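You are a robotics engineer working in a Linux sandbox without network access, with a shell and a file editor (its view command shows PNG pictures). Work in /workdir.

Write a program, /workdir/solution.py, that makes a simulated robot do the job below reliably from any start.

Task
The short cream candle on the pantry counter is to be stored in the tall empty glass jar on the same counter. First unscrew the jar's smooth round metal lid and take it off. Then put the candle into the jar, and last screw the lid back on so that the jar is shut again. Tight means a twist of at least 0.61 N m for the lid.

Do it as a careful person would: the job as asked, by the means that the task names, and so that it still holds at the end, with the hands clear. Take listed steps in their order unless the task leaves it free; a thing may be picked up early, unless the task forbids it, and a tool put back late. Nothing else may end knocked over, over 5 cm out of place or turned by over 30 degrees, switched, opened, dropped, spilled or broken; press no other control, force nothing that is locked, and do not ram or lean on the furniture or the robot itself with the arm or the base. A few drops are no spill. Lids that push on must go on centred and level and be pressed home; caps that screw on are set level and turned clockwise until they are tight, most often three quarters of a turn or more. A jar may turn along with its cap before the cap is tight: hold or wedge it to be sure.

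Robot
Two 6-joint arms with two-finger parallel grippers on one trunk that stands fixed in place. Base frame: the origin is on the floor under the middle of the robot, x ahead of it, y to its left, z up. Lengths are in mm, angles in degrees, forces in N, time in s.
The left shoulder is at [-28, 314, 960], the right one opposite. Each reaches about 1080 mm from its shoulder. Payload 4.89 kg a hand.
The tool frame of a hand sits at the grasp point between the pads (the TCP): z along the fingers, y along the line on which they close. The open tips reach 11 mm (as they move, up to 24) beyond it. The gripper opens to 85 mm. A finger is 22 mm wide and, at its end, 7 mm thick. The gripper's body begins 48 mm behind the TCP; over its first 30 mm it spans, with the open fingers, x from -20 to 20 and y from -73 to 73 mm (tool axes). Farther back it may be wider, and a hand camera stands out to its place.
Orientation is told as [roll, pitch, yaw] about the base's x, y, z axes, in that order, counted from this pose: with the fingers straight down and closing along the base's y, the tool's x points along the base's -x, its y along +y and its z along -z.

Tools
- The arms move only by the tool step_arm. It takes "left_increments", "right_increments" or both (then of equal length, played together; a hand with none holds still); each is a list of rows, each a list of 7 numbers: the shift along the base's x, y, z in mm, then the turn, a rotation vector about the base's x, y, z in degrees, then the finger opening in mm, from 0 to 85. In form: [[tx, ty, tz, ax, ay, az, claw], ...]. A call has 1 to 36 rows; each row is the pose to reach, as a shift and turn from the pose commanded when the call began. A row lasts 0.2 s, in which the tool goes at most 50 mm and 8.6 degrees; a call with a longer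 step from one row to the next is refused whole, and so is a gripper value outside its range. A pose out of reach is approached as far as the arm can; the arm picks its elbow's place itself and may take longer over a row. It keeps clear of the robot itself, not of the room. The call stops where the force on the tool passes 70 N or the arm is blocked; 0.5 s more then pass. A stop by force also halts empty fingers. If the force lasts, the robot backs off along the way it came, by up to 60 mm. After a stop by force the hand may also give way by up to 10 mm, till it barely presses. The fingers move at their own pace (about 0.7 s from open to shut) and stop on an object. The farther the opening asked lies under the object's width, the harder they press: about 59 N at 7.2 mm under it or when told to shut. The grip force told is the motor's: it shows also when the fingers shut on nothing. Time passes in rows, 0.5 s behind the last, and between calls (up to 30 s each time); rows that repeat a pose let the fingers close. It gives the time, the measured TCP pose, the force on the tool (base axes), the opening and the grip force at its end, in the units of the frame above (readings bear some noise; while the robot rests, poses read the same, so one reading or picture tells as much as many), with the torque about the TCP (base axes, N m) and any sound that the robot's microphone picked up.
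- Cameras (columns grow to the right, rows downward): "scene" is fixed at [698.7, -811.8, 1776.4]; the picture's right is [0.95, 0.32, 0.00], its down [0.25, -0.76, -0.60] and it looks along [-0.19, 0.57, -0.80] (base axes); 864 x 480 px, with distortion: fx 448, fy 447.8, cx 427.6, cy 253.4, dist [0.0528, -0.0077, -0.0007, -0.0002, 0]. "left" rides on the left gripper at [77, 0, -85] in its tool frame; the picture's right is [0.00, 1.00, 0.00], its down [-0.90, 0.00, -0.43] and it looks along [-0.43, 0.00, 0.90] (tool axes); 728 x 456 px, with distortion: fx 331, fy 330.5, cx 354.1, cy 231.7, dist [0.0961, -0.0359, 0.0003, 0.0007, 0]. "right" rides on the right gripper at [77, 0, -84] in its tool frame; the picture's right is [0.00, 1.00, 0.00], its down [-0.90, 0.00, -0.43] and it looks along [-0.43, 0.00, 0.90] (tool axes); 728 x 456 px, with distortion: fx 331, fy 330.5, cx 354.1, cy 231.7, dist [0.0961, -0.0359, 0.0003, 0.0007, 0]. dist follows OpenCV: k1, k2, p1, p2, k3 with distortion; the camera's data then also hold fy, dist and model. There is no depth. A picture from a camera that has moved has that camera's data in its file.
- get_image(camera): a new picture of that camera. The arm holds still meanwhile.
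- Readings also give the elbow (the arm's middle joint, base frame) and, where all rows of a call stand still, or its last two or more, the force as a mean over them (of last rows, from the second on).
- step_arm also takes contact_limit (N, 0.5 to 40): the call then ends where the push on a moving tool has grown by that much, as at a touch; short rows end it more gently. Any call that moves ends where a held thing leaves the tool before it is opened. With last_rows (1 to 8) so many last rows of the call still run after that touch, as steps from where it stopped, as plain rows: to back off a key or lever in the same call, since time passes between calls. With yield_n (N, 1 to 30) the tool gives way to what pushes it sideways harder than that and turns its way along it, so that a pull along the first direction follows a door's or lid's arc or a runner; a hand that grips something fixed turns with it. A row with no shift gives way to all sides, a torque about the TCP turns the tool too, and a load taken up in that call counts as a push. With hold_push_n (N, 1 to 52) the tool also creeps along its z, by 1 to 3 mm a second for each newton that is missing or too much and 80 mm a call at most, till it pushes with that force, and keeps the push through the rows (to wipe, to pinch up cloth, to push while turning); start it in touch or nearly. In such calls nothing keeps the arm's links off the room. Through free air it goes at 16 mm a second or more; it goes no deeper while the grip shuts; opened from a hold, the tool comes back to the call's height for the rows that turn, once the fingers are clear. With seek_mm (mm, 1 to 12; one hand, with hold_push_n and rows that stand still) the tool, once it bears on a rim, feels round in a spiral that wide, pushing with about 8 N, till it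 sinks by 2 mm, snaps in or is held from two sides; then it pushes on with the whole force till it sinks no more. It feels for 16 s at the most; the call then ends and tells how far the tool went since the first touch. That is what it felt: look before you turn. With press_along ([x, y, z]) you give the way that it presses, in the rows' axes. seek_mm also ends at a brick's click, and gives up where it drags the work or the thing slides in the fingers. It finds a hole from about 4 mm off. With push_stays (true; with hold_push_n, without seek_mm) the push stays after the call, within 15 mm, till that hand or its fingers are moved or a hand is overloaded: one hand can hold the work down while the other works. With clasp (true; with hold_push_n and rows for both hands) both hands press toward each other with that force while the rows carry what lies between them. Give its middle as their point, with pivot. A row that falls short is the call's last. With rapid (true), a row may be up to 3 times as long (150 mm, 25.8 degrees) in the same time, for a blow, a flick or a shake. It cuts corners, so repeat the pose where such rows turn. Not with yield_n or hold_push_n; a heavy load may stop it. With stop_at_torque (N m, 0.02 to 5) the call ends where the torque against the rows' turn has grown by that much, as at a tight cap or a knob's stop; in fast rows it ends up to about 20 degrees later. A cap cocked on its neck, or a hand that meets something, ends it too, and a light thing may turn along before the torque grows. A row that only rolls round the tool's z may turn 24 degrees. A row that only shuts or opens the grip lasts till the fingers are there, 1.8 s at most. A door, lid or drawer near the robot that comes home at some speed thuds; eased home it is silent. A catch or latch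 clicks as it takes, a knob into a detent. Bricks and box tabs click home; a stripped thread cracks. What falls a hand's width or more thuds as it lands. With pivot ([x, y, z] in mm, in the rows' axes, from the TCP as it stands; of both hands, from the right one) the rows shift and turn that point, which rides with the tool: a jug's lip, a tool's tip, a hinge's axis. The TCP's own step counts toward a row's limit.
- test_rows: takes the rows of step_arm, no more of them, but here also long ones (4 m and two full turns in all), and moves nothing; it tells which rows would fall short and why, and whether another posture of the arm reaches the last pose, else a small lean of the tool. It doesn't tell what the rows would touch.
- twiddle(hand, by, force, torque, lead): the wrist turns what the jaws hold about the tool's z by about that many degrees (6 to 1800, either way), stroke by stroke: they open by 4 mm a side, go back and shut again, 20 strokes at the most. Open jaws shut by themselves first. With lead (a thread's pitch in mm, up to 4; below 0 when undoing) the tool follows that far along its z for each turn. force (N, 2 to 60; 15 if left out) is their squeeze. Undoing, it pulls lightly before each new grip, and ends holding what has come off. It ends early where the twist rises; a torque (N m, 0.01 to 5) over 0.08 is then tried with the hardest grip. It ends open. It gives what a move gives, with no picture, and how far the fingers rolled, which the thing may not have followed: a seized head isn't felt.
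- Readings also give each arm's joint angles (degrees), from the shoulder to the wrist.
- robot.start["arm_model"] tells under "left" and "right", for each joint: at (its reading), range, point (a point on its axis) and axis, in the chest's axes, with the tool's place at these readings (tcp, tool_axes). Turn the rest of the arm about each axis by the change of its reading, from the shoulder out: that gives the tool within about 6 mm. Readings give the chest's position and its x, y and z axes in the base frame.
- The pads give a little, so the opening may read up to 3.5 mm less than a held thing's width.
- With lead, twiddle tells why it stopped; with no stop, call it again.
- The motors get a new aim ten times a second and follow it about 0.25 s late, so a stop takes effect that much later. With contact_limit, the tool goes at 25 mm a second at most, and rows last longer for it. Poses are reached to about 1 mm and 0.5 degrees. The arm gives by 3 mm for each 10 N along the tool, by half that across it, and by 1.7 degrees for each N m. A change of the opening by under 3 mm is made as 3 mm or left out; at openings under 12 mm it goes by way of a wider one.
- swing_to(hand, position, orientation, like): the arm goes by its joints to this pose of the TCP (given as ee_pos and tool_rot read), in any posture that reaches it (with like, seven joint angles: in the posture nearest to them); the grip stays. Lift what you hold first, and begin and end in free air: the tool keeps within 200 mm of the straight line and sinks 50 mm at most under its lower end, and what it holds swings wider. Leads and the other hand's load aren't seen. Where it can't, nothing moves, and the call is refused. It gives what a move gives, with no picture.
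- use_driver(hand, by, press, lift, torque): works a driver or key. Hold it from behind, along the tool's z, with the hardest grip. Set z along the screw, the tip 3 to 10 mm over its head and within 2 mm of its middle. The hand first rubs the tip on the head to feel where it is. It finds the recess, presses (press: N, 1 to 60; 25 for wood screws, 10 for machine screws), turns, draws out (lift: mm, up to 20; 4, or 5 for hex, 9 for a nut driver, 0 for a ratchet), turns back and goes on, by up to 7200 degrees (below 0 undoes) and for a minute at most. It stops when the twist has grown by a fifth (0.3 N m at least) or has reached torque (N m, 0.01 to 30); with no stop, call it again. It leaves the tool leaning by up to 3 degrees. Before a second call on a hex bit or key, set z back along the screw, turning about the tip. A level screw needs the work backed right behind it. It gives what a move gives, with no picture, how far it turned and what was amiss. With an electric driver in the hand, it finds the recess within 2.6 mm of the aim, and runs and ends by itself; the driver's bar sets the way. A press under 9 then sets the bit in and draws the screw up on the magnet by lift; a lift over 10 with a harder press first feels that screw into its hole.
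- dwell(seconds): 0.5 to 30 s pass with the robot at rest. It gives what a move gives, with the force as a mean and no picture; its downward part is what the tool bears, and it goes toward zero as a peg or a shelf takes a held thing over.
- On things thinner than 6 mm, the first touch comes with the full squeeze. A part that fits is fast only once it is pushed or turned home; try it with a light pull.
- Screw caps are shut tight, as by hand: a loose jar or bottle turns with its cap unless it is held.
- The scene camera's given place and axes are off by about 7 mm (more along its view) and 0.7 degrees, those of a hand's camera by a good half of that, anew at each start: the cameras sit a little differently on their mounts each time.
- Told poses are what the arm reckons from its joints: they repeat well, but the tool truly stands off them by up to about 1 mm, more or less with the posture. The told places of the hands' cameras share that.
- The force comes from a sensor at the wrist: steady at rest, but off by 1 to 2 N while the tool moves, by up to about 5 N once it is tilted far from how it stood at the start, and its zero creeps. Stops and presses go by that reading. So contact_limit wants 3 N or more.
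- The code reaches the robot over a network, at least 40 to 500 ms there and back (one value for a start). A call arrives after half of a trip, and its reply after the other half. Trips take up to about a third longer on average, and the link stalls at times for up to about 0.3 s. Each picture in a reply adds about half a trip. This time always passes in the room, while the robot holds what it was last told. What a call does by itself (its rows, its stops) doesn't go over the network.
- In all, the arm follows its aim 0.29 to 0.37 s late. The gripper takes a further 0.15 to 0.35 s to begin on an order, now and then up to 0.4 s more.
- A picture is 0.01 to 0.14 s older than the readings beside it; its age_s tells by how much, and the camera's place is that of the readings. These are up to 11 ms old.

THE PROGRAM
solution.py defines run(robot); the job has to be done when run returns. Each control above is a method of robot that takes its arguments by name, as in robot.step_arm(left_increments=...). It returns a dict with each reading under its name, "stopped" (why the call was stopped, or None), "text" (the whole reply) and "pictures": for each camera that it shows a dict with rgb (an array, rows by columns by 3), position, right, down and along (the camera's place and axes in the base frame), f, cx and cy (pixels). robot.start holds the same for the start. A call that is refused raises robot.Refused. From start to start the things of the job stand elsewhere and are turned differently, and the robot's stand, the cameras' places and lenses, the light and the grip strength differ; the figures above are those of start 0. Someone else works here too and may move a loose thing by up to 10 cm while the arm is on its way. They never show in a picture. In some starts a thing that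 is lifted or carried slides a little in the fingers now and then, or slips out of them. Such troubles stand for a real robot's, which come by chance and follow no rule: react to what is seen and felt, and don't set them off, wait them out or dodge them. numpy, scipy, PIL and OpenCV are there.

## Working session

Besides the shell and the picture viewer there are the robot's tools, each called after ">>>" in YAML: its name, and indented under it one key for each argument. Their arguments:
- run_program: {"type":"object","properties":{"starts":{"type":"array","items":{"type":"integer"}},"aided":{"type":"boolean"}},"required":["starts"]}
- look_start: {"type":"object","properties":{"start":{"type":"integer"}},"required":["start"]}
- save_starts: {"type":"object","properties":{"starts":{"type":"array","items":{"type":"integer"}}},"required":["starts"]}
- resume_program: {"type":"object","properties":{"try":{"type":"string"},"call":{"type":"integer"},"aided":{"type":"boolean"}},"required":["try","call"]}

Start 0 reads:
time_s: 0.0
left_ee_pos: [386.7, -28.0, 1239.8]
left_tool_rot: [0.0, 0.0, 0.0]
left_ft_force: [0.0, 0.0, 0.0]
left_ft_torque: [0.0, 0.0, 0.0]
left_gripper_width: 85.3
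left_finger_force: 0.0
left_joint angles: [39.9, 8.0, 0.0, 67.1, 75.1, 90.0, 39.9]
left_elbow: [101.2, 376.9, 1380.8]
right_ee_pos: [396.6, -396.2, 1278.6]
right_tool_rot: [0.0, 0.0, 0.0]
right_ft_force: [0.0, 0.0, 0.0]
right_ft_torque: [0.0, 0.0, 0.0]
right_gripper_width: 85.3
right_finger_force: 0.0
right_joint angles: [-19.3, -20.2, 0.0, 85.9, 65.6, 90.0, -19.3]
right_elbow: [-76.1, -364.9, 1359.0]
chest position: [-0.0, -0.1, 960.0]
chest axes: [[1.0, 0.0, 0.0], [0.0, 1.0, 0.0], [0.0, 0.0, 1.0]]
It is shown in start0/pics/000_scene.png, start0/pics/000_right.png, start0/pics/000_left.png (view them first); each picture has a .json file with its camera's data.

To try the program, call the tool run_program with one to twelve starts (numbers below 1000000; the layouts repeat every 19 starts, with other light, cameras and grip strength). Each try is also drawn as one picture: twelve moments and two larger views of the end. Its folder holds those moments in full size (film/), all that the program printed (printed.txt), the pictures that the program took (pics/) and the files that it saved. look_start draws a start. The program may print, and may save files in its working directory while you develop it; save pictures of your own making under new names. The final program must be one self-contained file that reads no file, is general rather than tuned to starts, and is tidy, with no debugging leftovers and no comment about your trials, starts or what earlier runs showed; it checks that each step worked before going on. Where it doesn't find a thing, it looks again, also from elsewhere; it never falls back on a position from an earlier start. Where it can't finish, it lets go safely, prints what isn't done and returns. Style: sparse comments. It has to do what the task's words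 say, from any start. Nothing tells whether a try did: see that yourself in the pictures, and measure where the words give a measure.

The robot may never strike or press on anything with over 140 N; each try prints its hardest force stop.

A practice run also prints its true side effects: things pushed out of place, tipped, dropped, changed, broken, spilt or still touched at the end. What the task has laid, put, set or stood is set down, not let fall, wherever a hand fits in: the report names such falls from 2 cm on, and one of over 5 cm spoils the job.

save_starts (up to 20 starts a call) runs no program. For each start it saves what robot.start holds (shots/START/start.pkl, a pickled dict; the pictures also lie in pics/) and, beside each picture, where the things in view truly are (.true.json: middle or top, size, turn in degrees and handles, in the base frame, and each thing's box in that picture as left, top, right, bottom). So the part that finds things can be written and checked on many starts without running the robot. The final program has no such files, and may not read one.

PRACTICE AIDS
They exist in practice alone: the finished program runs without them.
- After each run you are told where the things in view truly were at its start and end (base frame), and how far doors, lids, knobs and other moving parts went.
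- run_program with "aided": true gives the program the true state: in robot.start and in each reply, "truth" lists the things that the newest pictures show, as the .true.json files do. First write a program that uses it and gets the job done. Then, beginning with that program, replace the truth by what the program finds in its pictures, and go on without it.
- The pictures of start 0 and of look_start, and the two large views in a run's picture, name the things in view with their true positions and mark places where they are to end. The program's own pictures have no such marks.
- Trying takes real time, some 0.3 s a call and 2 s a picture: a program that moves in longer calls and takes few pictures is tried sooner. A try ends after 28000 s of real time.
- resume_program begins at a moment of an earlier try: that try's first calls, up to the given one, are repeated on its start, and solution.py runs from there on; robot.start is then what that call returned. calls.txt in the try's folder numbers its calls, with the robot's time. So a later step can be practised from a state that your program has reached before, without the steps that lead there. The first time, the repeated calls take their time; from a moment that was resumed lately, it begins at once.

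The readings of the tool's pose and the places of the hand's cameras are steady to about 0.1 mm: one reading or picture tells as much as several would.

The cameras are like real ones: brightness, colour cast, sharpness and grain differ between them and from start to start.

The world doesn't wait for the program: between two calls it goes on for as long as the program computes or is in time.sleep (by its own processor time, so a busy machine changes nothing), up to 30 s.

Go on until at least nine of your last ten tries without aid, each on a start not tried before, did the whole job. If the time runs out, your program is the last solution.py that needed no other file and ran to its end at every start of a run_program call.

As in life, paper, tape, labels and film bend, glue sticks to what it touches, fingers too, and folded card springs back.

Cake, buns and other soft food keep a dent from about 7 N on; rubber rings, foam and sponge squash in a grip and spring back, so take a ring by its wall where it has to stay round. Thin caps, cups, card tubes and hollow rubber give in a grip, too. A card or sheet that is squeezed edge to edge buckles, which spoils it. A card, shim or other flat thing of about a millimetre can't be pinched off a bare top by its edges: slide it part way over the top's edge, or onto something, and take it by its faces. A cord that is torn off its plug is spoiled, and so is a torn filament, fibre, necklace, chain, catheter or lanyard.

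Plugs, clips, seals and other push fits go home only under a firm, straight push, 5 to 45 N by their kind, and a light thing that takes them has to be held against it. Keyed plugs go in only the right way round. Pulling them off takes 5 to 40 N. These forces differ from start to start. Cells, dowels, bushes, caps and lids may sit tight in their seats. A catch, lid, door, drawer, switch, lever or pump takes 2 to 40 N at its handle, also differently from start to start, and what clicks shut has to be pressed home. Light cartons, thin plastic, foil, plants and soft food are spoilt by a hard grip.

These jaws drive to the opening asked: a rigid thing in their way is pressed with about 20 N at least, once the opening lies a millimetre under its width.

```bash
cd /workdir; ls -laR . | head -50; cat start0/pics/*.json; python3 -c "import cv2, scipy, numpy; print(cv2.__version__, scipy.__version__, numpy.__version__)"; nproc; free -g
```

```text
.:
total 16
drwxr-xr-x  4 agent agent 4096 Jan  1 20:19 .
drwxr-xr-x 22 root  root  4096 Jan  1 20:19 ..
drwxr-xr-x  2 agent agent 4096 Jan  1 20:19 pics
drwxr-xr-x  3 agent agent 4096 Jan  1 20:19 start0

./pics:
total 8
drwxr-xr-x 2 agent agent 4096 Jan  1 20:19 .
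drwxr-xr-x 4 agent agent 4096 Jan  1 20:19 ..

./start0:
total 12
drwxr-xr-x 3 agent agent 4096 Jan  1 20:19 .
drwxr-xr-x 4 agent agent 4096 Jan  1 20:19 ..
drwxr-xr-x 2 agent agent 4096 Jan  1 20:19 pics

./start0/pics:
total 1528
drwxr-xr-x 2 agent agent   4096 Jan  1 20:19 .
drwxr-xr-x 3 agent agent   4096 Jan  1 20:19 ..
-rw-r--r-- 1 agent agent    270 Jan  1  1970 000_left.json
-rw-r--r-- 1 agent agent 442472 Jan  1  1970 000_left.png
-rw-r--r-- 1 agent agent    272 Jan  1  1970 000_right.json
-rw-r--r-- 1 agent agent 441047 Jan  1  1970 000_right.png
-rw-r--r-- 1 agent agent    275 Jan  1  1970 000_scene.json
-rw-r--r-- 1 agent agent 654618 Jan  1  1970 000_scene.png
{"position": [309.6, -28.1, 1323.8], "right": [0.0007, 1.0, 0.0015], "down": [0.9026, -0.0013, 0.4304], "along": [0.4304, 0.001, -0.9026], "f": 331.0, "cx": 354.1, "cy": 231.7, "fy": 330.5, "dist": [0.0961, -0.0359, 0.0003, 0.0007, 0], "model": "radial", "age_s": 0.022}{"position": [319.6, -394.9, 1362.5], "right": [0.0007, 1.0, 0.0016], "down": [0.9024, -0.0012, 0.4309], "along": [0.4309, 0.0011, -0.9024], "f": 331.0, "cx": 354.1, "cy": 231.7, "fy": 330.5, "dist": [0.0961, -0.0359, 0.0003, 0.0007, 0], "model": "radial", "age_s": 0.045}{"position": [698.7, -811.8, 1776.4], "right": [0.9489, 0.3156, 0.0], "down": [0.2524, -0.7588, -0.6004], "along": [-0.1895, 0.5697, -0.7997], "f": 448.0, "cx": 427.6, "cy": 253.4, "fy": 447.8, "dist": [0.0528, -0.0077, -0.0007, -0.0002, 0], "model": "radial", "age_s": 0.07}4.12.0 1.16.1 2.3.5
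2
               total        used        free      shared  buff/cache   available
Mem:               3           0           3           0           0           3
Swap:              0           0           0
```

View /workdir/start0/pics/000_scene.png

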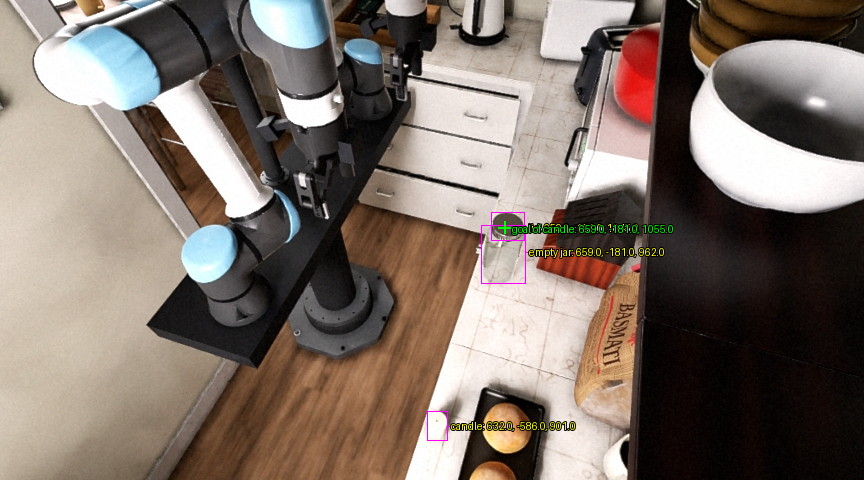

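View /workdir/start0/pics/000_right.png

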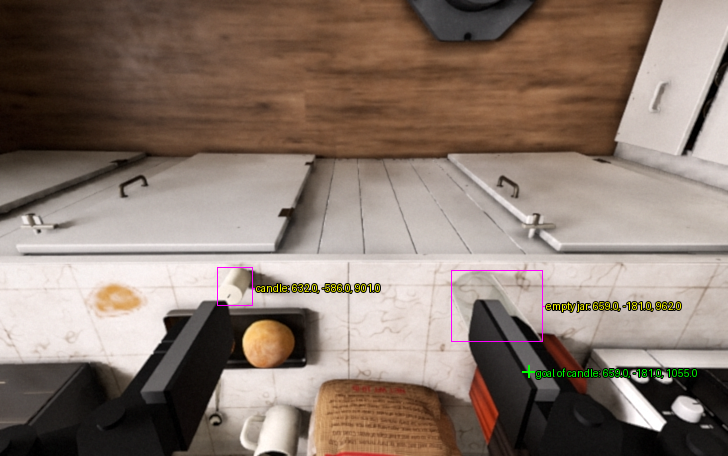

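View /workdir/start0/pics/000_left.png

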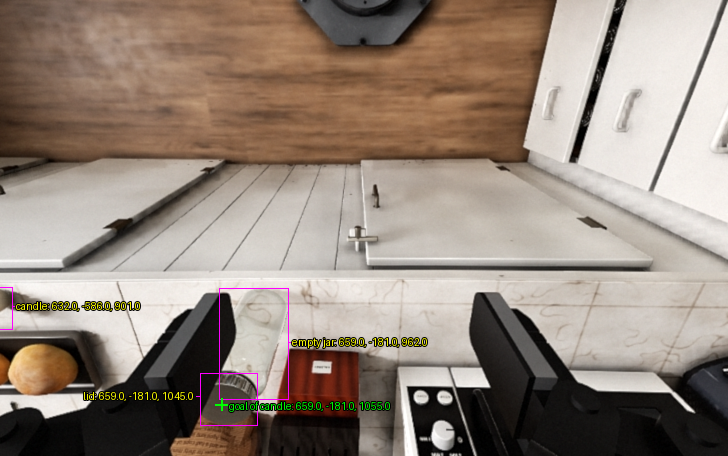

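>>> save_starts:
  starts: [0,1,2,3,4,5,6,7,8,9,10,11,12,13,14,15,16,17,18]

```text
shots/0: start.pkl, pics/000_scene.true.json, pics/000_right.true.json, pics/000_left.true.json
shots/1: start.pkl, pics/000_scene.true.json, pics/000_right.true.json, pics/000_left.true.json
shots/2: start.pkl, pics/000_scene.true.json, pics/000_right.true.json, pics/000_left.true.json
shots/3: start.pkl, pics/000_scene.true.json, pics/000_right.true.json, pics/000_left.true.json
shots/4: start.pkl, pics/000_scene.true.json, pics/000_right.true.json, pics/000_left.true.json
shots/5: start.pkl, pics/000_scene.true.json, pics/000_right.true.json, pics/000_left.true.json
shots/6: start.pkl, pics/000_scene.true.json, pics/000_right.true.json, pics/000_left.true.json
shots/7: start.pkl, pics/000_scene.true.json, pics/000_right.true.json, pics/000_left.true.json
shots/8: start.pkl, pics/000_scene.true.json, pics/000_right.true.json, pics/000_left.true.json
shots/9: start.pkl, pics/000_scene.true.json, pics/000_right.true.json, pics/000_left.true.json
shots/10: start.pkl, pics/000_scene.true.json, pics/000_right.true.json, pics/000_left.true.json
shots/11: start.pkl, pics/000_scene.true.json, pics/000_right.true.json, pics/000_left.true.json
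shots/12: start.pkl, pics/000_scene.true.json, pics/000_right.true.json, pics/000_left.true.json
shots/13: start.pkl, pics/000_scene.true.json, pics/000_right.true.json, pics/000_left.true.json
shots/14: start.pkl, pics/000_scene.true.json, pics/000_right.true.json, pics/000_left.true.json
shots/15: start.pkl, pics/000_scene.true.json, pics/000_right.true.json, pics/000_left.true.json
shots/16: start.pkl, pics/000_scene.true.json, pics/000_right.true.json, pics/000_left.true.json
shots/17: start.pkl, pics/000_scene.true.json, pics/000_right.true.json, pics/000_left.true.json
shots/18: start.pkl, pics/000_scene.true.json, pics/000_right.true.json, pics/000_left.true.json
```

```bash
cd /workdir; ls -R shots/0; cat shots/0/pics/*.true.json; python3 -c "
import pickle
d=pickle.load(open('shots/0/start.pkl','rb'))
for k,v in d.items():
    if k=='pictures':
        for c,p in v.items():
            print(c,{a:(b if a!='rgb' else b.shape) for a,b in p.items()})
    else: print(k,repr(v))
"
```

```text
shots/0:
pics
start.pkl

shots/0/pics:
000_left.json
000_left.png
000_left.true.json
000_right.json
000_right.png
000_right.true.json
000_scene.json
000_scene.png
000_scene.true.json
{"time_s": 0.0, "things": [{"name": "empty jar", "centre": [659.0, -181.0, 962.0], "size": [82.0, 82.0, 174.0], "yaw": 99.0, "tilt": 0, "foot_top_z": [875.0, 1049.0], "box": [219, 288, 288, 399]}, {"name": "candle", "centre": [632.0, -586.0, 901.0], "size": [38.0, 38.0, 52.0], "yaw": 121.0, "tilt": 0, "foot_top_z": [875.0, 927.0], "box": [-29, 287, 12, 329]}, {"name": "lid", "centre": [659.0, -181.0, 1045.0], "size": [67.0, 67.0, 14.0], "yaw": 99.0, "tilt": 0, "foot_top_z": [1038.0, 1052.0], "box": [200, 373, 257, 425]}]}{"time_s": 0.0, "things": [{"name": "empty jar", "centre": [659.0, -181.0, 962.0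], "size": [82.0, 82.0, 174.0], "yaw": 99.0, "tilt": 0, "foot_top_z": [875.0, 1049.0], "box": [451, 270, 542, 341]}, {"name": "candle", "centre": [632.0, -586.0, 901.0], "size": [38.0, 38.0, 52.0], "yaw": 121.0, "tilt": 0, "foot_top_z": [875.0, 927.0], "box": [217, 267, 252, 305]}, {"name": "lid", "centre": [659.0, -181.0, 1045.0], "size": [67.0, 67.0, 14.0], "yaw": 99.0, "tilt": 0, "foot_top_z": [1038.0, 1052.0]}]}{"time_s": 0.0, "things": [{"name": "empty jar", "centre": [659.0, -181.0, 962.0], "size": [82.0, 82.0, 174.0], "yaw": 99.0, "tilt": 0, "foot_top_z": [875.0, 1049.0], "box": [481, 225, 525, 283]}, {"name": "candle", "centre": [632.0, -586.0, 901.0], "size": [38.0, 38.0, 52.0], "yaw": 121.0, "tilt": 0, "foot_top_z": [875.0, 927.0], "box": [427, 411, 447, 440]}, {"name": "lid", "centre": [659.0, -181.0, 1045.0], "size": [67.0, 67.0, 14.0], "yaw": 99.0, "tilt": 0, "foot_top_z": [1038.0, 1052.0], "box": [491, 212, 524, 240]}]}stopped None
text 'time_s: 0.0\nleft_ee_pos: [386.7, -28.0, 1239.8]\nleft_tool_rot: [0.0, 0.0, 0.0]\nleft_ft_force: [0.0, 0.0, 0.0]\nleft_ft_torque: [0.0, 0.0, 0.0]\nleft_gripper_width: 85.3\nleft_finger_force: 0.0\nleft_joint angles: [39.9, 8.0, 0.0, 67.1, 75.1, 90.0, 39.9]\nleft_elbow: [101.2, 376.9, 1380.8]\nright_ee_pos: [396.6, -396.2, 1278.6]\nright_tool_rot: [0.0, 0.0, 0.0]\nright_ft_force: [0.0, 0.0, 0.0]\nright_ft_torque: [0.0, 0.0, 0.0]\nright_gripper_width: 85.3\nright_finger_force: 0.0\nright_joint angles: [-19.3, -20.2, 0.0, 85.9, 65.6, 90.0, -19.3]\nright_elbow: [-76.1, -364.9, 1359.0]\nchest position: [-0.0, -0.1, 960.0]\nchest axes: [[1.0, 0.0, 0.0], [0.0, 1.0, 0.0], [0.0, 0.0, 1.0]]'
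time_s 0.0
left_ee_pos [386.7, -28.0, 1239.8]
left_tool_rot [0.0, 0.0, 0.0]
left_ft_force [0.0, 0.0, 0.0]
left_ft_torque [0.0, 0.0, 0.0]
left_gripper_width 85.3
left_finger_force 0.0
left_joint angles [39.9, 8.0, 0.0, 67.1, 75.1, 90.0, 39.9]
left_elbow [101.2, 376.9, 1380.8]
right_ee_pos [396.6, -396.2, 1278.6]
right_tool_rot [0.0, 0.0, 0.0]
right_ft_force [0.0, 0.0, 0.0]
right_ft_torque [0.0, 0.0, 0.0]
right_gripper_width 85.3
right_finger_force 0.0
right_joint angles [-19.3, -20.2, 0.0, 85.9, 65.6, 90.0, -19.3]
right_elbow [-76.1, -364.9, 1359.0]
chest position [-0.0, -0.1, 960.0]
chest axes [[1.0, 0.0, 0.0], [0.0, 1.0, 0.0], [0.0, 0.0, 1.0]]
scene {'position': array([ 698.7, -811.8, 1776.4]), 'right': array([0.9489, 0.3156, 0.    ]), 'down': array([ 0.2524, -0.7588, -0.6004]), 'along': array([-0.1895,  0.5697, -0.7997]), 'f': 448.0, 'cx': 427.6, 'cy': 253.4, 'fy': 447.8, 'dist': array([ 0.0528, -0.0077, -0.0007, -0.0002,  0.    ]), 'model': 'radial', 'age_s': 0.07, 'rgb': (480, 864, 3)}
right {'position': array([ 319.6, -394.9, 1362.5]), 'right': array([7.0e-04, 1.0e+00, 1.6e-03]), 'down': array([ 0.9024, -0.0012,  0.4309]), 'along': array([ 0.4309,  0.0011, -0.9024]), 'f': 331.0, 'cx': 354.1, 'cy': 231.7, 'fy': 330.5, 'dist': array([ 0.0961, -0.0359,  0.0003,  0.0007,  0.    ]), 'model': 'radial', 'age_s': 0.045, 'rgb': (456, 728, 3)}
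left {'position': array([ 309.6,  -28.1, 1323.8]), 'right': array([7.0e-04, 1.0e+00, 1.5e-03]), 'down': array([ 0.9026, -0.0013,  0.4304]), 'along': array([ 0.4304,  0.001 , -0.9026]), 'f': 331.0, 'cx': 354.1, 'cy': 231.7, 'fy': 330.5, 'dist': array([ 0.0961, -0.0359,  0.0003,  0.0007,  0.    ]), 'model': 'radial', 'age_s': 0.022, 'rgb': (456, 728, 3)}
arm_model {'left': {'at': [39.88, 8.01, 0.0, 67.07, 75.08, 89.98, 39.87], 'range': [[-170.0, 170.0], [-95.0, 112.0], [0.0, 0.0], [2.0, 164.0], [-66.0, 273.0], [-170.0, 170.0], [-175.0, 175.0]], 'point': [[60.0, 420.0, 0.0], [-28.5, 314.1, 0.0], [-28.5, 314.1, 0.0], [100.9, 376.7, 420.9], [391.6, 133.8, 521.8], [310.2, 36.3, 521.8], [386.9, -27.8, 421.8]], 'axis': [[0.0, 0.0, -1.0], [0.6412, 0.7674, 0.0], [0.0, 0.0, 0.0], [0.6412, 0.7674, 0.0], [-0.6412, -0.7674, 0.0], [0.7674, -0.6412, 0.0], [0.0003, 0.0003, 1.0]], 'slides': [False, False, False, False, False, False, False], 'tcp': [386.8, -27.9, 279.8], 'tool_axes': [[-1.0, 0.0002, 0.0003], [0.0002, 1.0, -0.0003], [-0.0003, -0.0003, -1.0]]}, 'right': {'at': [-19.29, -20.24, 0.0, 85.86, 65.63, 90.01, -19.29], 'range': [[-170.0, 170.0], [-95.0, 112.0], [0.0, 0.0], [2.0, 164.0], [-66.0, 273.0], [-170.0, 170.0], [-175.0, 175.0]], 'point': [[60.0, -420.0, 0.0], [105.6, -289.8, 0.0], [105.6, -289.8, 0.0], [-76.5, -364.8, 398.8], [260.5, -482.8, 560.6], [302.5, -362.9, 560.6], [396.9, -396.0, 460.6]], 'axis': [[0.0, 0.0, 1.0], [0.3304, 0.9438, 0.0], [0.0, 0.0, 0.0], [0.3304, 0.9438, 0.0], [-0.3304, -0.9438, 0.0], [-0.9438, 0.3304, -0.0002], [0.0002, -0.0002, -1.0]], 'slides': [False, False, False, False, False, False, False], 'tcp': [396.9, -396.0, 318.6], 'tool_axes': [[-1.0, 0.0002, -0.0002], [0.0002, 1.0, -0.0002], [0.0002, -0.0002, -1.0]]}}
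```

```bash
cd /workdir; python3 -c "
import pickle,json
for s in range(19):
    d=pickle.load(open(f'shots/{s}/start.pkl','rb'))
    print(s,d['left_ee_pos'],d['right_ee_pos'],d['pictures']['scene']['position'],d['pictures']['scene']['along'],d['pictures']['scene']['rgb'].shape, d['chest position'] if 'chest position' in d else '')
    t=json.load(open(f'shots/{s}/pics/000_scene.true.json'))
    print('   ',t)
"
```

```text
0 [386.7, -28.0, 1239.8] [396.6, -396.2, 1278.6] [ 698.7 -811.8 1776.4] [-0.1895  0.5697 -0.7997] (480, 864, 3) [-0.0, -0.1, 960.0]
    {'time_s': 0.0, 'things': [{'name': 'empty jar', 'centre': [659.0, -181.0, 962.0], 'size': [82.0, 82.0, 174.0], 'yaw': 99.0, 'tilt': 0, 'foot_top_z': [875.0, 1049.0], 'box': [481, 225, 525, 283]}, {'name': 'candle', 'centre': [632.0, -586.0, 901.0], 'size': [38.0, 38.0, 52.0], 'yaw': 121.0, 'tilt': 0, 'foot_top_z': [875.0, 927.0], 'box': [427, 411, 447, 440]}, {'name': 'lid', 'centre': [659.0, -181.0, 1045.0], 'size': [67.0, 67.0, 14.0], 'yaw': 99.0, 'tilt': 0, 'foot_top_z': [1038.0, 1052.0], 'box': [491, 212, 524, 240]}]}
1 [383.2, 63.1, 1241.0] [408.1, -384.2, 1296.4] [  856.6 -1120.9  1727.6] [-0.2383  0.8038 -0.5451] (480, 864, 3) [0.0, 0.0, 959.9]
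    {'time_s': 0.0, 'things': [{'name': 'empty jar', 'centre': [700.0, -172.0, 962.0], 'size': [82.0, 82.0, 174.0], 'yaw': 168.0, 'tilt': 0, 'foot_top_z': [875.0, 1049.0], 'box': [464, 297, 513, 381]}, {'name': 'candle', 'centre': [843.0, -287.0, 901.0], 'size': [38.0, 38.0, 52.0], 'yaw': 154.0, 'tilt': 0, 'foot_top_z': [875.0, 927.0], 'box': [543, 398, 570, 437]}, {'name': 'lid', 'centre': [700.0, -172.0, 1045.0], 'size': [67.0, 67.0, 14.0], 'yaw': 168.0, 'tilt': 0, 'foot_top_z': [1038.0, 1052.0], 'box': [471, 279, 510, 308]}]}
2 [385.5, -42.0, 1281.9] [289.7, -376.1, 1330.2] [ 750.  -613.8 1776.4] [-0.3577  0.4141 -0.837 ] (480, 864, 3) [-0.1, -0.1, 959.9]
    {'time_s': 0.0, 'things': [{'name': 'empty jar', 'centre': [653.0, -256.0, 962.0], 'size': [82.0, 82.0, 174.0], 'yaw': -88.0, 'tilt': 0, 'foot_top_z': [875.0, 1049.0], 'box': [495, 320, 558, 393]}, {'name': 'candle', 'centre': [651.0, -404.0, 901.0], 'size': [38.0, 38.0, 52.0], 'yaw': -113.0, 'tilt': 0, 'foot_top_z': [875.0, 927.0], 'box': [454, 413, 479, 446]}, {'name': 'lid', 'centre': [653.0, -256.0, 1045.0], 'size': [67.0, 67.0, 14.0], 'yaw': -88.0, 'tilt': 0, 'foot_top_z': [1038.0, 1052.0], 'box': [511, 309, 557, 354]}]}
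3 [386.3, -34.6, 1240.0] [306.7, -361.6, 1356.8] [ 762.6  218.9 1723.6] [-0.3663 -0.6271 -0.6874] (480, 864, 3) [-0.1, -0.0, 960.0]
    {'time_s': 0.0, 'things': [{'name': 'empty jar', 'centre': [695.0, -237.0, 962.0], 'size': [82.0, 82.0, 174.0], 'yaw': -21.0, 'tilt': 0, 'foot_top_z': [875.0, 1049.0], 'box': [245, 411, 326, 509]}, {'name': 'candle', 'centre': [629.0, -412.0, 901.0], 'size': [38.0, 38.0, 52.0], 'yaw': -107.0, 'tilt': 0, 'foot_top_z': [875.0, 927.0], 'box': [275, 347, 304, 387]}, {'name': 'lid', 'centre': [695.0, -237.0, 1045.0], 'size': [67.0, 67.0, 14.0], 'yaw': -21.0, 'tilt': 0, 'foot_top_z': [1038.0, 1052.0], 'box': [246, 394, 307, 450]}]}
4 [369.3, 119.4, 1310.3] [425.4, -209.1, 1272.0] [ 710.5  426.8 1702.1] [-0.2898 -0.6324 -0.7184] (480, 864, 3) [-0.1, 0.1, 960.0]
    {'time_s': 0.0, 'things': [{'name': 'empty jar', 'centre': [657.0, 7.0, 962.0], 'size': [82.0, 82.0, 174.0], 'yaw': -114.0, 'tilt': 0, 'foot_top_z': [875.0, 1049.0], 'box': [271, 392, 353, 501]}, {'name': 'candle', 'centre': [679.0, -225.0, 901.0], 'size': [38.0, 38.0, 52.0], 'yaw': 92.0, 'tilt': 0, 'foot_top_z': [875.0, 927.0], 'box': [237, 314, 270, 356]}, {'name': 'lid', 'centre': [657.0, 7.0, 1045.0], 'size': [67.0, 67.0, 14.0], 'yaw': -114.0, 'tilt': 0, 'foot_top_z': [1038.0, 1052.0], 'box': [273, 372, 336, 431]}]}
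5 [374.1, 101.7, 1300.1] [385.0, -276.1, 1282.1] [ 571.9  400.4 1715.6] [-0.0963 -0.6938 -0.7137] (480, 864, 3) [0.1, -0.1, 960.0]
    {'time_s': 0.0, 'things': [{'name': 'empty jar', 'centre': [673.0, -76.0, 962.0], 'size': [82.0, 82.0, 174.0], 'yaw': 98.0, 'tilt': 0, 'foot_top_z': [875.0, 1049.0], 'box': [267, 356, 344, 459]}, {'name': 'candle', 'centre': [654.0, -388.0, 901.0], 'size': [38.0, 38.0, 52.0], 'yaw': 98.0, 'tilt': 0, 'foot_top_z': [875.0, 927.0], 'box': [309, 240, 335, 276]}, {'name': 'lid', 'centre': [673.0, -76.0, 1045.0], 'size': [67.0, 67.0, 14.0], 'yaw': 98.0, 'tilt': 0, 'foot_top_z': [1038.0, 1052.0], 'box': [268, 338, 326, 390]}]}
6 [362.1, 140.2, 1280.5] [433.0, -195.5, 1240.1] [ 639.4  576.2 1581.7] [-0.1725 -0.7836 -0.5969] (480, 864, 3) [-0.0, -0.0, 960.0]
    {'time_s': 0.0, 'things': [{'name': 'empty jar', 'centre': [671.0, 93.0, 962.0], 'size': [82.0, 82.0, 174.0], 'yaw': 79.0, 'tilt': 0, 'foot_top_z': [875.0, 1049.0], 'box': [257, 405, 346, 508]}, {'name': 'candle', 'centre': [733.0, -417.0, 901.0], 'size': [38.0, 38.0, 52.0], 'yaw': -26.0, 'tilt': 0, 'foot_top_z': [875.0, 927.0], 'box': [236, 231, 264, 268]}, {'name': 'lid', 'centre': [671.0, 93.0, 1045.0], 'size': [67.0, 67.0, 14.0], 'yaw': 79.0, 'tilt': 0, 'foot_top_z': [1038.0, 1052.0], 'box': [259, 378, 327, 438]}]}
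7 [387.6, -3.0, 1240.2] [341.7, -328.1, 1349.0] [ 703.7  434.3 1658.9] [-0.1806 -0.8    -0.5722] (480, 864, 3) [-0.0, 0.1, 959.9]
    {'time_s': 0.0, 'things': [{'name': 'empty jar', 'centre': [695.0, -251.0, 962.0], 'size': [82.0, 82.0, 174.0], 'yaw': -154.0, 'tilt': 0, 'foot_top_z': [875.0, 1049.0], 'box': [290, 344, 357, 449]}, {'name': 'candle', 'centre': [810.0, -265.0, 901.0], 'size': [38.0, 38.0, 52.0], 'yaw': -175.0, 'tilt': 0, 'foot_top_z': [875.0, 927.0], 'box': [230, 401, 262, 431]}, {'name': 'lid', 'centre': [695.0, -251.0, 1045.0], 'size': [67.0, 67.0, 14.0], 'yaw': -154.0, 'tilt': 0, 'foot_top_z': [1038.0, 1052.0], 'box': [293, 323, 345, 364]}]}
8 [387.8, -29.3, 1280.3] [408.1, -384.3, 1302.4] [ 733.5  332.  1626.2] [-0.2922 -0.7423 -0.603 ] (480, 864, 3) [-0.1, -0.0, 960.1]
    {'time_s': 0.0, 'things': [{'name': 'empty jar', 'centre': [713.0, -228.0, 962.0], 'size': [82.0, 82.0, 174.0], 'yaw': 50.0, 'tilt': 0, 'foot_top_z': [875.0, 1049.0], 'box': [221, 383, 308, 504]}, {'name': 'candle', 'centre': [690.0, -553.0, 901.0], 'size': [38.0, 38.0, 52.0], 'yaw': -106.0, 'tilt': 0, 'foot_top_z': [875.0, 927.0], 'box': [231, 283, 260, 322]}, {'name': 'lid', 'centre': [713.0, -228.0, 1045.0], 'size': [67.0, 67.0, 14.0], 'yaw': 50.0, 'tilt': 0, 'foot_top_z': [1038.0, 1052.0], 'box': [223, 361, 286, 414]}]}
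9 [375.6, 97.9, 1239.8] [363.6, -305.5, 1366.7] [ 739.7 -910.4 1549.7] [-0.2581  0.7838 -0.5649] (480, 864, 3) [0.1, -0.0, 960.2]
    {'time_s': 0.0, 'things': [{'name': 'empty jar', 'centre': [658.0, -55.0, 962.0], 'size': [82.0, 82.0, 174.0], 'yaw': -50.0, 'tilt': 0, 'foot_top_z': [875.0, 1049.0], 'box': [491, 227, 534, 298]}, {'name': 'candle', 'centre': [656.0, -483.0, 901.0], 'size': [38.0, 38.0, 52.0], 'yaw': 61.0, 'tilt': 0, 'foot_top_z': [875.0, 927.0], 'box': [449, 419, 476, 460]}, {'name': 'lid', 'centre': [658.0, -55.0, 1045.0], 'size': [67.0, 67.0, 14.0], 'yaw': -50.0, 'tilt': 0, 'foot_top_z': [1038.0, 1052.0], 'box': [499, 214, 533, 236]}]}
10 [385.0, 47.7, 1289.9] [352.1, -318.4, 1354.6] [ 803.  -729.  1571.4] [-0.4044  0.6893 -0.6011] (480, 864, 3) [0.2, 0.0, 959.9]
    {'time_s': 0.0, 'things': [{'name': 'empty jar', 'centre': [668.0, -147.0, 962.0], 'size': [82.0, 82.0, 174.0], 'yaw': -173.0, 'tilt': 0, 'foot_top_z': [875.0, 1049.0], 'box': [524, 311, 595, 413]}, {'name': 'candle', 'centre': [703.0, -255.0, 901.0], 'size': [38.0, 38.0, 52.0], 'yaw': 14.0, 'tilt': 0, 'foot_top_z': [875.0, 927.0], 'box': [533, 423, 566, 470]}, {'name': 'lid', 'centre': [668.0, -147.0, 1045.0], 'size': [67.0, 67.0, 14.0], 'yaw': -173.0, 'tilt': 0, 'foot_top_z': [1038.0, 1052.0], 'box': [541, 291, 594, 332]}]}
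11 [387.2, -27.3, 1305.6] [312.5, -355.9, 1330.5] [ 794.3 -658.5 1776.8] [-0.3329  0.4727 -0.8159] (480, 864, 3) [0.0, -0.1, 959.8]
    {'time_s': 0.0, 'things': [{'name': 'empty jar', 'centre': [754.0, -309.0, 962.0], 'size': [82.0, 82.0, 174.0], 'yaw': -154.0, 'tilt': 0, 'foot_top_z': [875.0, 1049.0], 'box': [496, 334, 555, 403]}, {'name': 'candle', 'centre': [696.0, -461.0, 901.0], 'size': [38.0, 38.0, 52.0], 'yaw': -89.0, 'tilt': 0, 'foot_top_z': [875.0, 927.0], 'box': [438, 412, 461, 442]}]}
12 [377.9, 85.1, 1314.1] [330.1, -205.4, 1347.3] [ 545.4  483.5 1603. ] [-0.0135 -0.7918 -0.6106] (480, 864, 3) [0.1, -0.0, 960.1]
    {'time_s': 0.0, 'things': [{'name': 'empty jar', 'centre': [699.0, 24.0, 962.0], 'size': [82.0, 82.0, 174.0], 'yaw': 82.0, 'tilt': 0, 'foot_top_z': [875.0, 1049.0], 'box': [247, 398, 332, 509]}, {'name': 'candle', 'centre': [638.0, -357.0, 901.0], 'size': [38.0, 38.0, 52.0], 'yaw': -145.0, 'tilt': 0, 'foot_top_z': [875.0, 927.0], 'box': [354, 264, 378, 301]}, {'name': 'lid', 'centre': [699.0, 24.0, 1045.0], 'size': [67.0, 67.0, 14.0], 'yaw': 82.0, 'tilt': 0, 'foot_top_z': [1038.0, 1052.0], 'box': [248, 375, 314, 432]}]}
13 [439.6, 178.1, 1240.4] [443.6, -169.0, 1239.5] [ 794.3 -672.  1576.3] [-0.2925  0.7477 -0.5962] (480, 864, 3) [0.0, -0.1, 960.1]
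    {'time_s': 0.0, 'things': [{'name': 'empty jar', 'centre': [658.0, 93.0, 962.0], 'size': [82.0, 82.0, 174.0], 'yaw': -62.0, 'tilt': 0, 'foot_top_z': [875.0, 1049.0], 'box': [476, 248, 523, 322]}, {'name': 'candle', 'centre': [727.0, -245.0, 901.0], 'size': [38.0, 38.0, 52.0], 'yaw': -81.0, 'tilt': 0, 'foot_top_z': [875.0, 927.0], 'box': [468, 428, 496, 471]}, {'name': 'lid', 'centre': [658.0, 93.0, 1045.0], 'size': [67.0, 67.0, 14.0], 'yaw': -62.0, 'tilt': 0, 'foot_top_z': [1038.0, 1052.0], 'box': [486, 233, 522, 258]}, {'name': 'microwave timer dial', 'centre': [769.0, 94.0, 1012.0], 'handles': [[767.0, 94.0, 1012.0]], 'moves': 'turns', 'axis': [1.0, 0.0, 0.0], 'pivot': [779.0, 94.0, 1012.0], 'now': 0.0, 'shut_open': [0.0, 180.0], 'box': [551, 264, 565, 281]}, {'name': 'microwave door', 'centre': [788.0, 305.0, 987.0], 'handles': [[754.0, 160.0, 1010.0]], 'moves': 'turns', 'axis': [0.0, 0.0, -1.0], 'pivot': [797.0, 479.0, 875.0], 'now': 0.0, 'shut_open': [0.0, 95.0], 'box': [550, 152, 605, 281]}, {'name': 'microwave stop button', 'centre': [777.0, 113.0, 949.0], 'handles': [[774.0, 113.0, 949.0]], 'moves': 'slides', 'axis': [1.0, 0.0, 0.0], 'now': -0.0, 'shut_open': [0.0, 3.0], 'box': [556, 287, 561, 298]}]}
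14 [379.6, 81.5, 1239.8] [371.2, -293.8, 1351.0] [ 623.1 -606.4 1750.3] [-0.1291  0.5991 -0.7902] (480, 864, 3) [0.1, -0.0, 959.9]
    {'time_s': 0.0, 'things': [{'name': 'empty jar', 'centre': [659.0, -141.0, 962.0], 'size': [82.0, 82.0, 174.0], 'yaw': -102.0, 'tilt': 0, 'foot_top_z': [875.0, 1049.0], 'box': [496, 315, 567, 406]}, {'name': 'candle', 'centre': [757.0, -231.0, 901.0], 'size': [38.0, 38.0, 52.0], 'yaw': -101.0, 'tilt': 0, 'foot_top_z': [875.0, 927.0], 'box': [572, 426, 609, 468]}, {'name': 'lid', 'centre': [659.0, -141.0, 1045.0], 'size': [67.0, 67.0, 14.0], 'yaw': -102.0, 'tilt': 0, 'foot_top_z': [1038.0, 1052.0], 'box': [511, 297, 565, 347]}]}
15 [388.1, 19.5, 1240.2] [306.4, -362.0, 1363.3] [ 555.6  382.5 1659.6] [-0.0575 -0.81   -0.5837] (480, 864, 3) [0.1, 0.1, 960.0]
    {'time_s': 0.0, 'things': [{'name': 'empty jar', 'centre': [682.0, -240.0, 962.0], 'size': [82.0, 82.0, 174.0], 'yaw': 152.0, 'tilt': 0, 'foot_top_z': [875.0, 1049.0], 'box': [261, 359, 334, 467]}, {'name': 'candle', 'centre': [650.0, -487.0, 901.0], 'size': [38.0, 38.0, 52.0], 'yaw': -40.0, 'tilt': 0, 'foot_top_z': [875.0, 927.0], 'box': [321, 296, 346, 333]}, {'name': 'lid', 'centre': [682.0, -240.0, 1045.0], 'size': [67.0, 67.0, 14.0], 'yaw': 152.0, 'tilt': 0, 'foot_top_z': [1038.0, 1052.0], 'box': [263, 336, 319, 382]}]}
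16 [378.4, 86.5, 1239.7] [494.3, -423.6, 1263.4] [ 709.9 -678.1 1826. ] [-0.1664  0.5199 -0.8378] (480, 864, 3) [0.1, 0.0, 960.3]
    {'time_s': 0.0, 'things': [{'name': 'empty jar', 'centre': [662.0, -71.0, 962.0], 'size': [82.0, 82.0, 174.0], 'yaw': -92.0, 'tilt': 0, 'foot_top_z': [875.0, 1049.0], 'box': [458, 223, 500, 277]}, {'name': 'candle', 'centre': [708.0, -473.0, 901.0], 'size': [38.0, 38.0, 52.0], 'yaw': 140.0, 'tilt': 0, 'foot_top_z': [875.0, 927.0], 'box': [439, 420, 461, 448]}, {'name': 'lid', 'centre': [662.0, -71.0, 1045.0], 'size': [67.0, 67.0, 14.0], 'yaw': -92.0, 'tilt': 0, 'foot_top_z': [1038.0, 1052.0], 'box': [467, 207, 499, 236]}]}
17 [387.1, 25.8, 1268.7] [347.8, -322.5, 1364.3] [ 728.2 -868.8 1615.8] [-0.2376  0.7236 -0.6481] (480, 864, 3) [-0.1, -0.2, 960.1]
    {'time_s': 0.0, 'things': [{'name': 'empty jar', 'centre': [689.0, -295.0, 962.0], 'size': [82.0, 82.0, 174.0], 'yaw': 172.0, 'tilt': 0, 'foot_top_z': [875.0, 1049.0], 'box': [485, 303, 545, 393]}, {'name': 'candle', 'centre': [759.0, -419.0, 901.0], 'size': [38.0, 38.0, 52.0], 'yaw': 49.0, 'tilt': 0, 'foot_top_z': [875.0, 927.0], 'box': [527, 419, 557, 461]}]}
18 [379.3, 79.5, 1240.7] [351.8, -163.9, 1311.7] [ 591.  -720.6 1757.1] [-0.0378  0.6584 -0.7517] (480, 864, 3) [0.0, -0.2, 959.9]
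    {'time_s': 0.0, 'things': [{'name': 'empty jar', 'centre': [646.0, 19.0, 962.0], 'size': [82.0, 82.0, 174.0], 'yaw': -120.0, 'tilt': 0, 'foot_top_z': [875.0, 1049.0], 'box': [455, 215, 497, 278]}, {'name': 'candle', 'centre': [751.0, -392.0, 901.0], 'size': [38.0, 38.0, 52.0], 'yaw': 175.0, 'tilt': 0, 'foot_top_z': [875.0, 927.0], 'box': [521, 426, 548, 460]}, {'name': 'lid', 'centre': [646.0, 19.0, 1045.0], 'size': [67.0, 67.0, 14.0], 'yaw': -120.0, 'tilt': 0, 'foot_top_z': [1038.0, 1052.0], 'box': [462, 199, 495, 226]}]}
```

```bash
cd /workdir; mkdir -p dev; cat > dev/mont.py <<'E'
import cv2,numpy as np,sys
def mont(files,out,cols=2,scale=1.0,labels=None):
    ims=[]
    for i,f in enumerate(files):
        im=cv2.imread(f) if isinstance(f,str) else f.copy()
        if scale!=1: im=cv2.resize(im,None,fx=scale,fy=scale,interpolation=cv2.INTER_AREA if scale<1 else cv2.INTER_CUBIC)
        if labels: cv2.putText(im,str(labels[i]),(5,20),0,0.7,(0,255,255),2)
        ims.append(im)
    h=max(i.shape[0] for i in ims);w=max(i.shape[1] for i in ims)
    rows=(len(ims)+cols-1)//cols
    M=np.zeros((rows*h,cols*w,3),np.uint8)
    for k,im in enumerate(ims):
        M[k//cols*h:k//cols*h+im.shape[0],k%cols*w:k%cols*w+im.shape[1]]=im
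    cv2.imwrite(out,M)
E
cd dev; python3 -c "
from mont import *
for k,r in enumerate([range(1,7),range(7,13),range(13,19)]):
    mont([f'../shots/{s}/pics/000_scene.png' for s in r],f'm{k}.jpg',labels=list(r))
"
```

```text
(no output)
```

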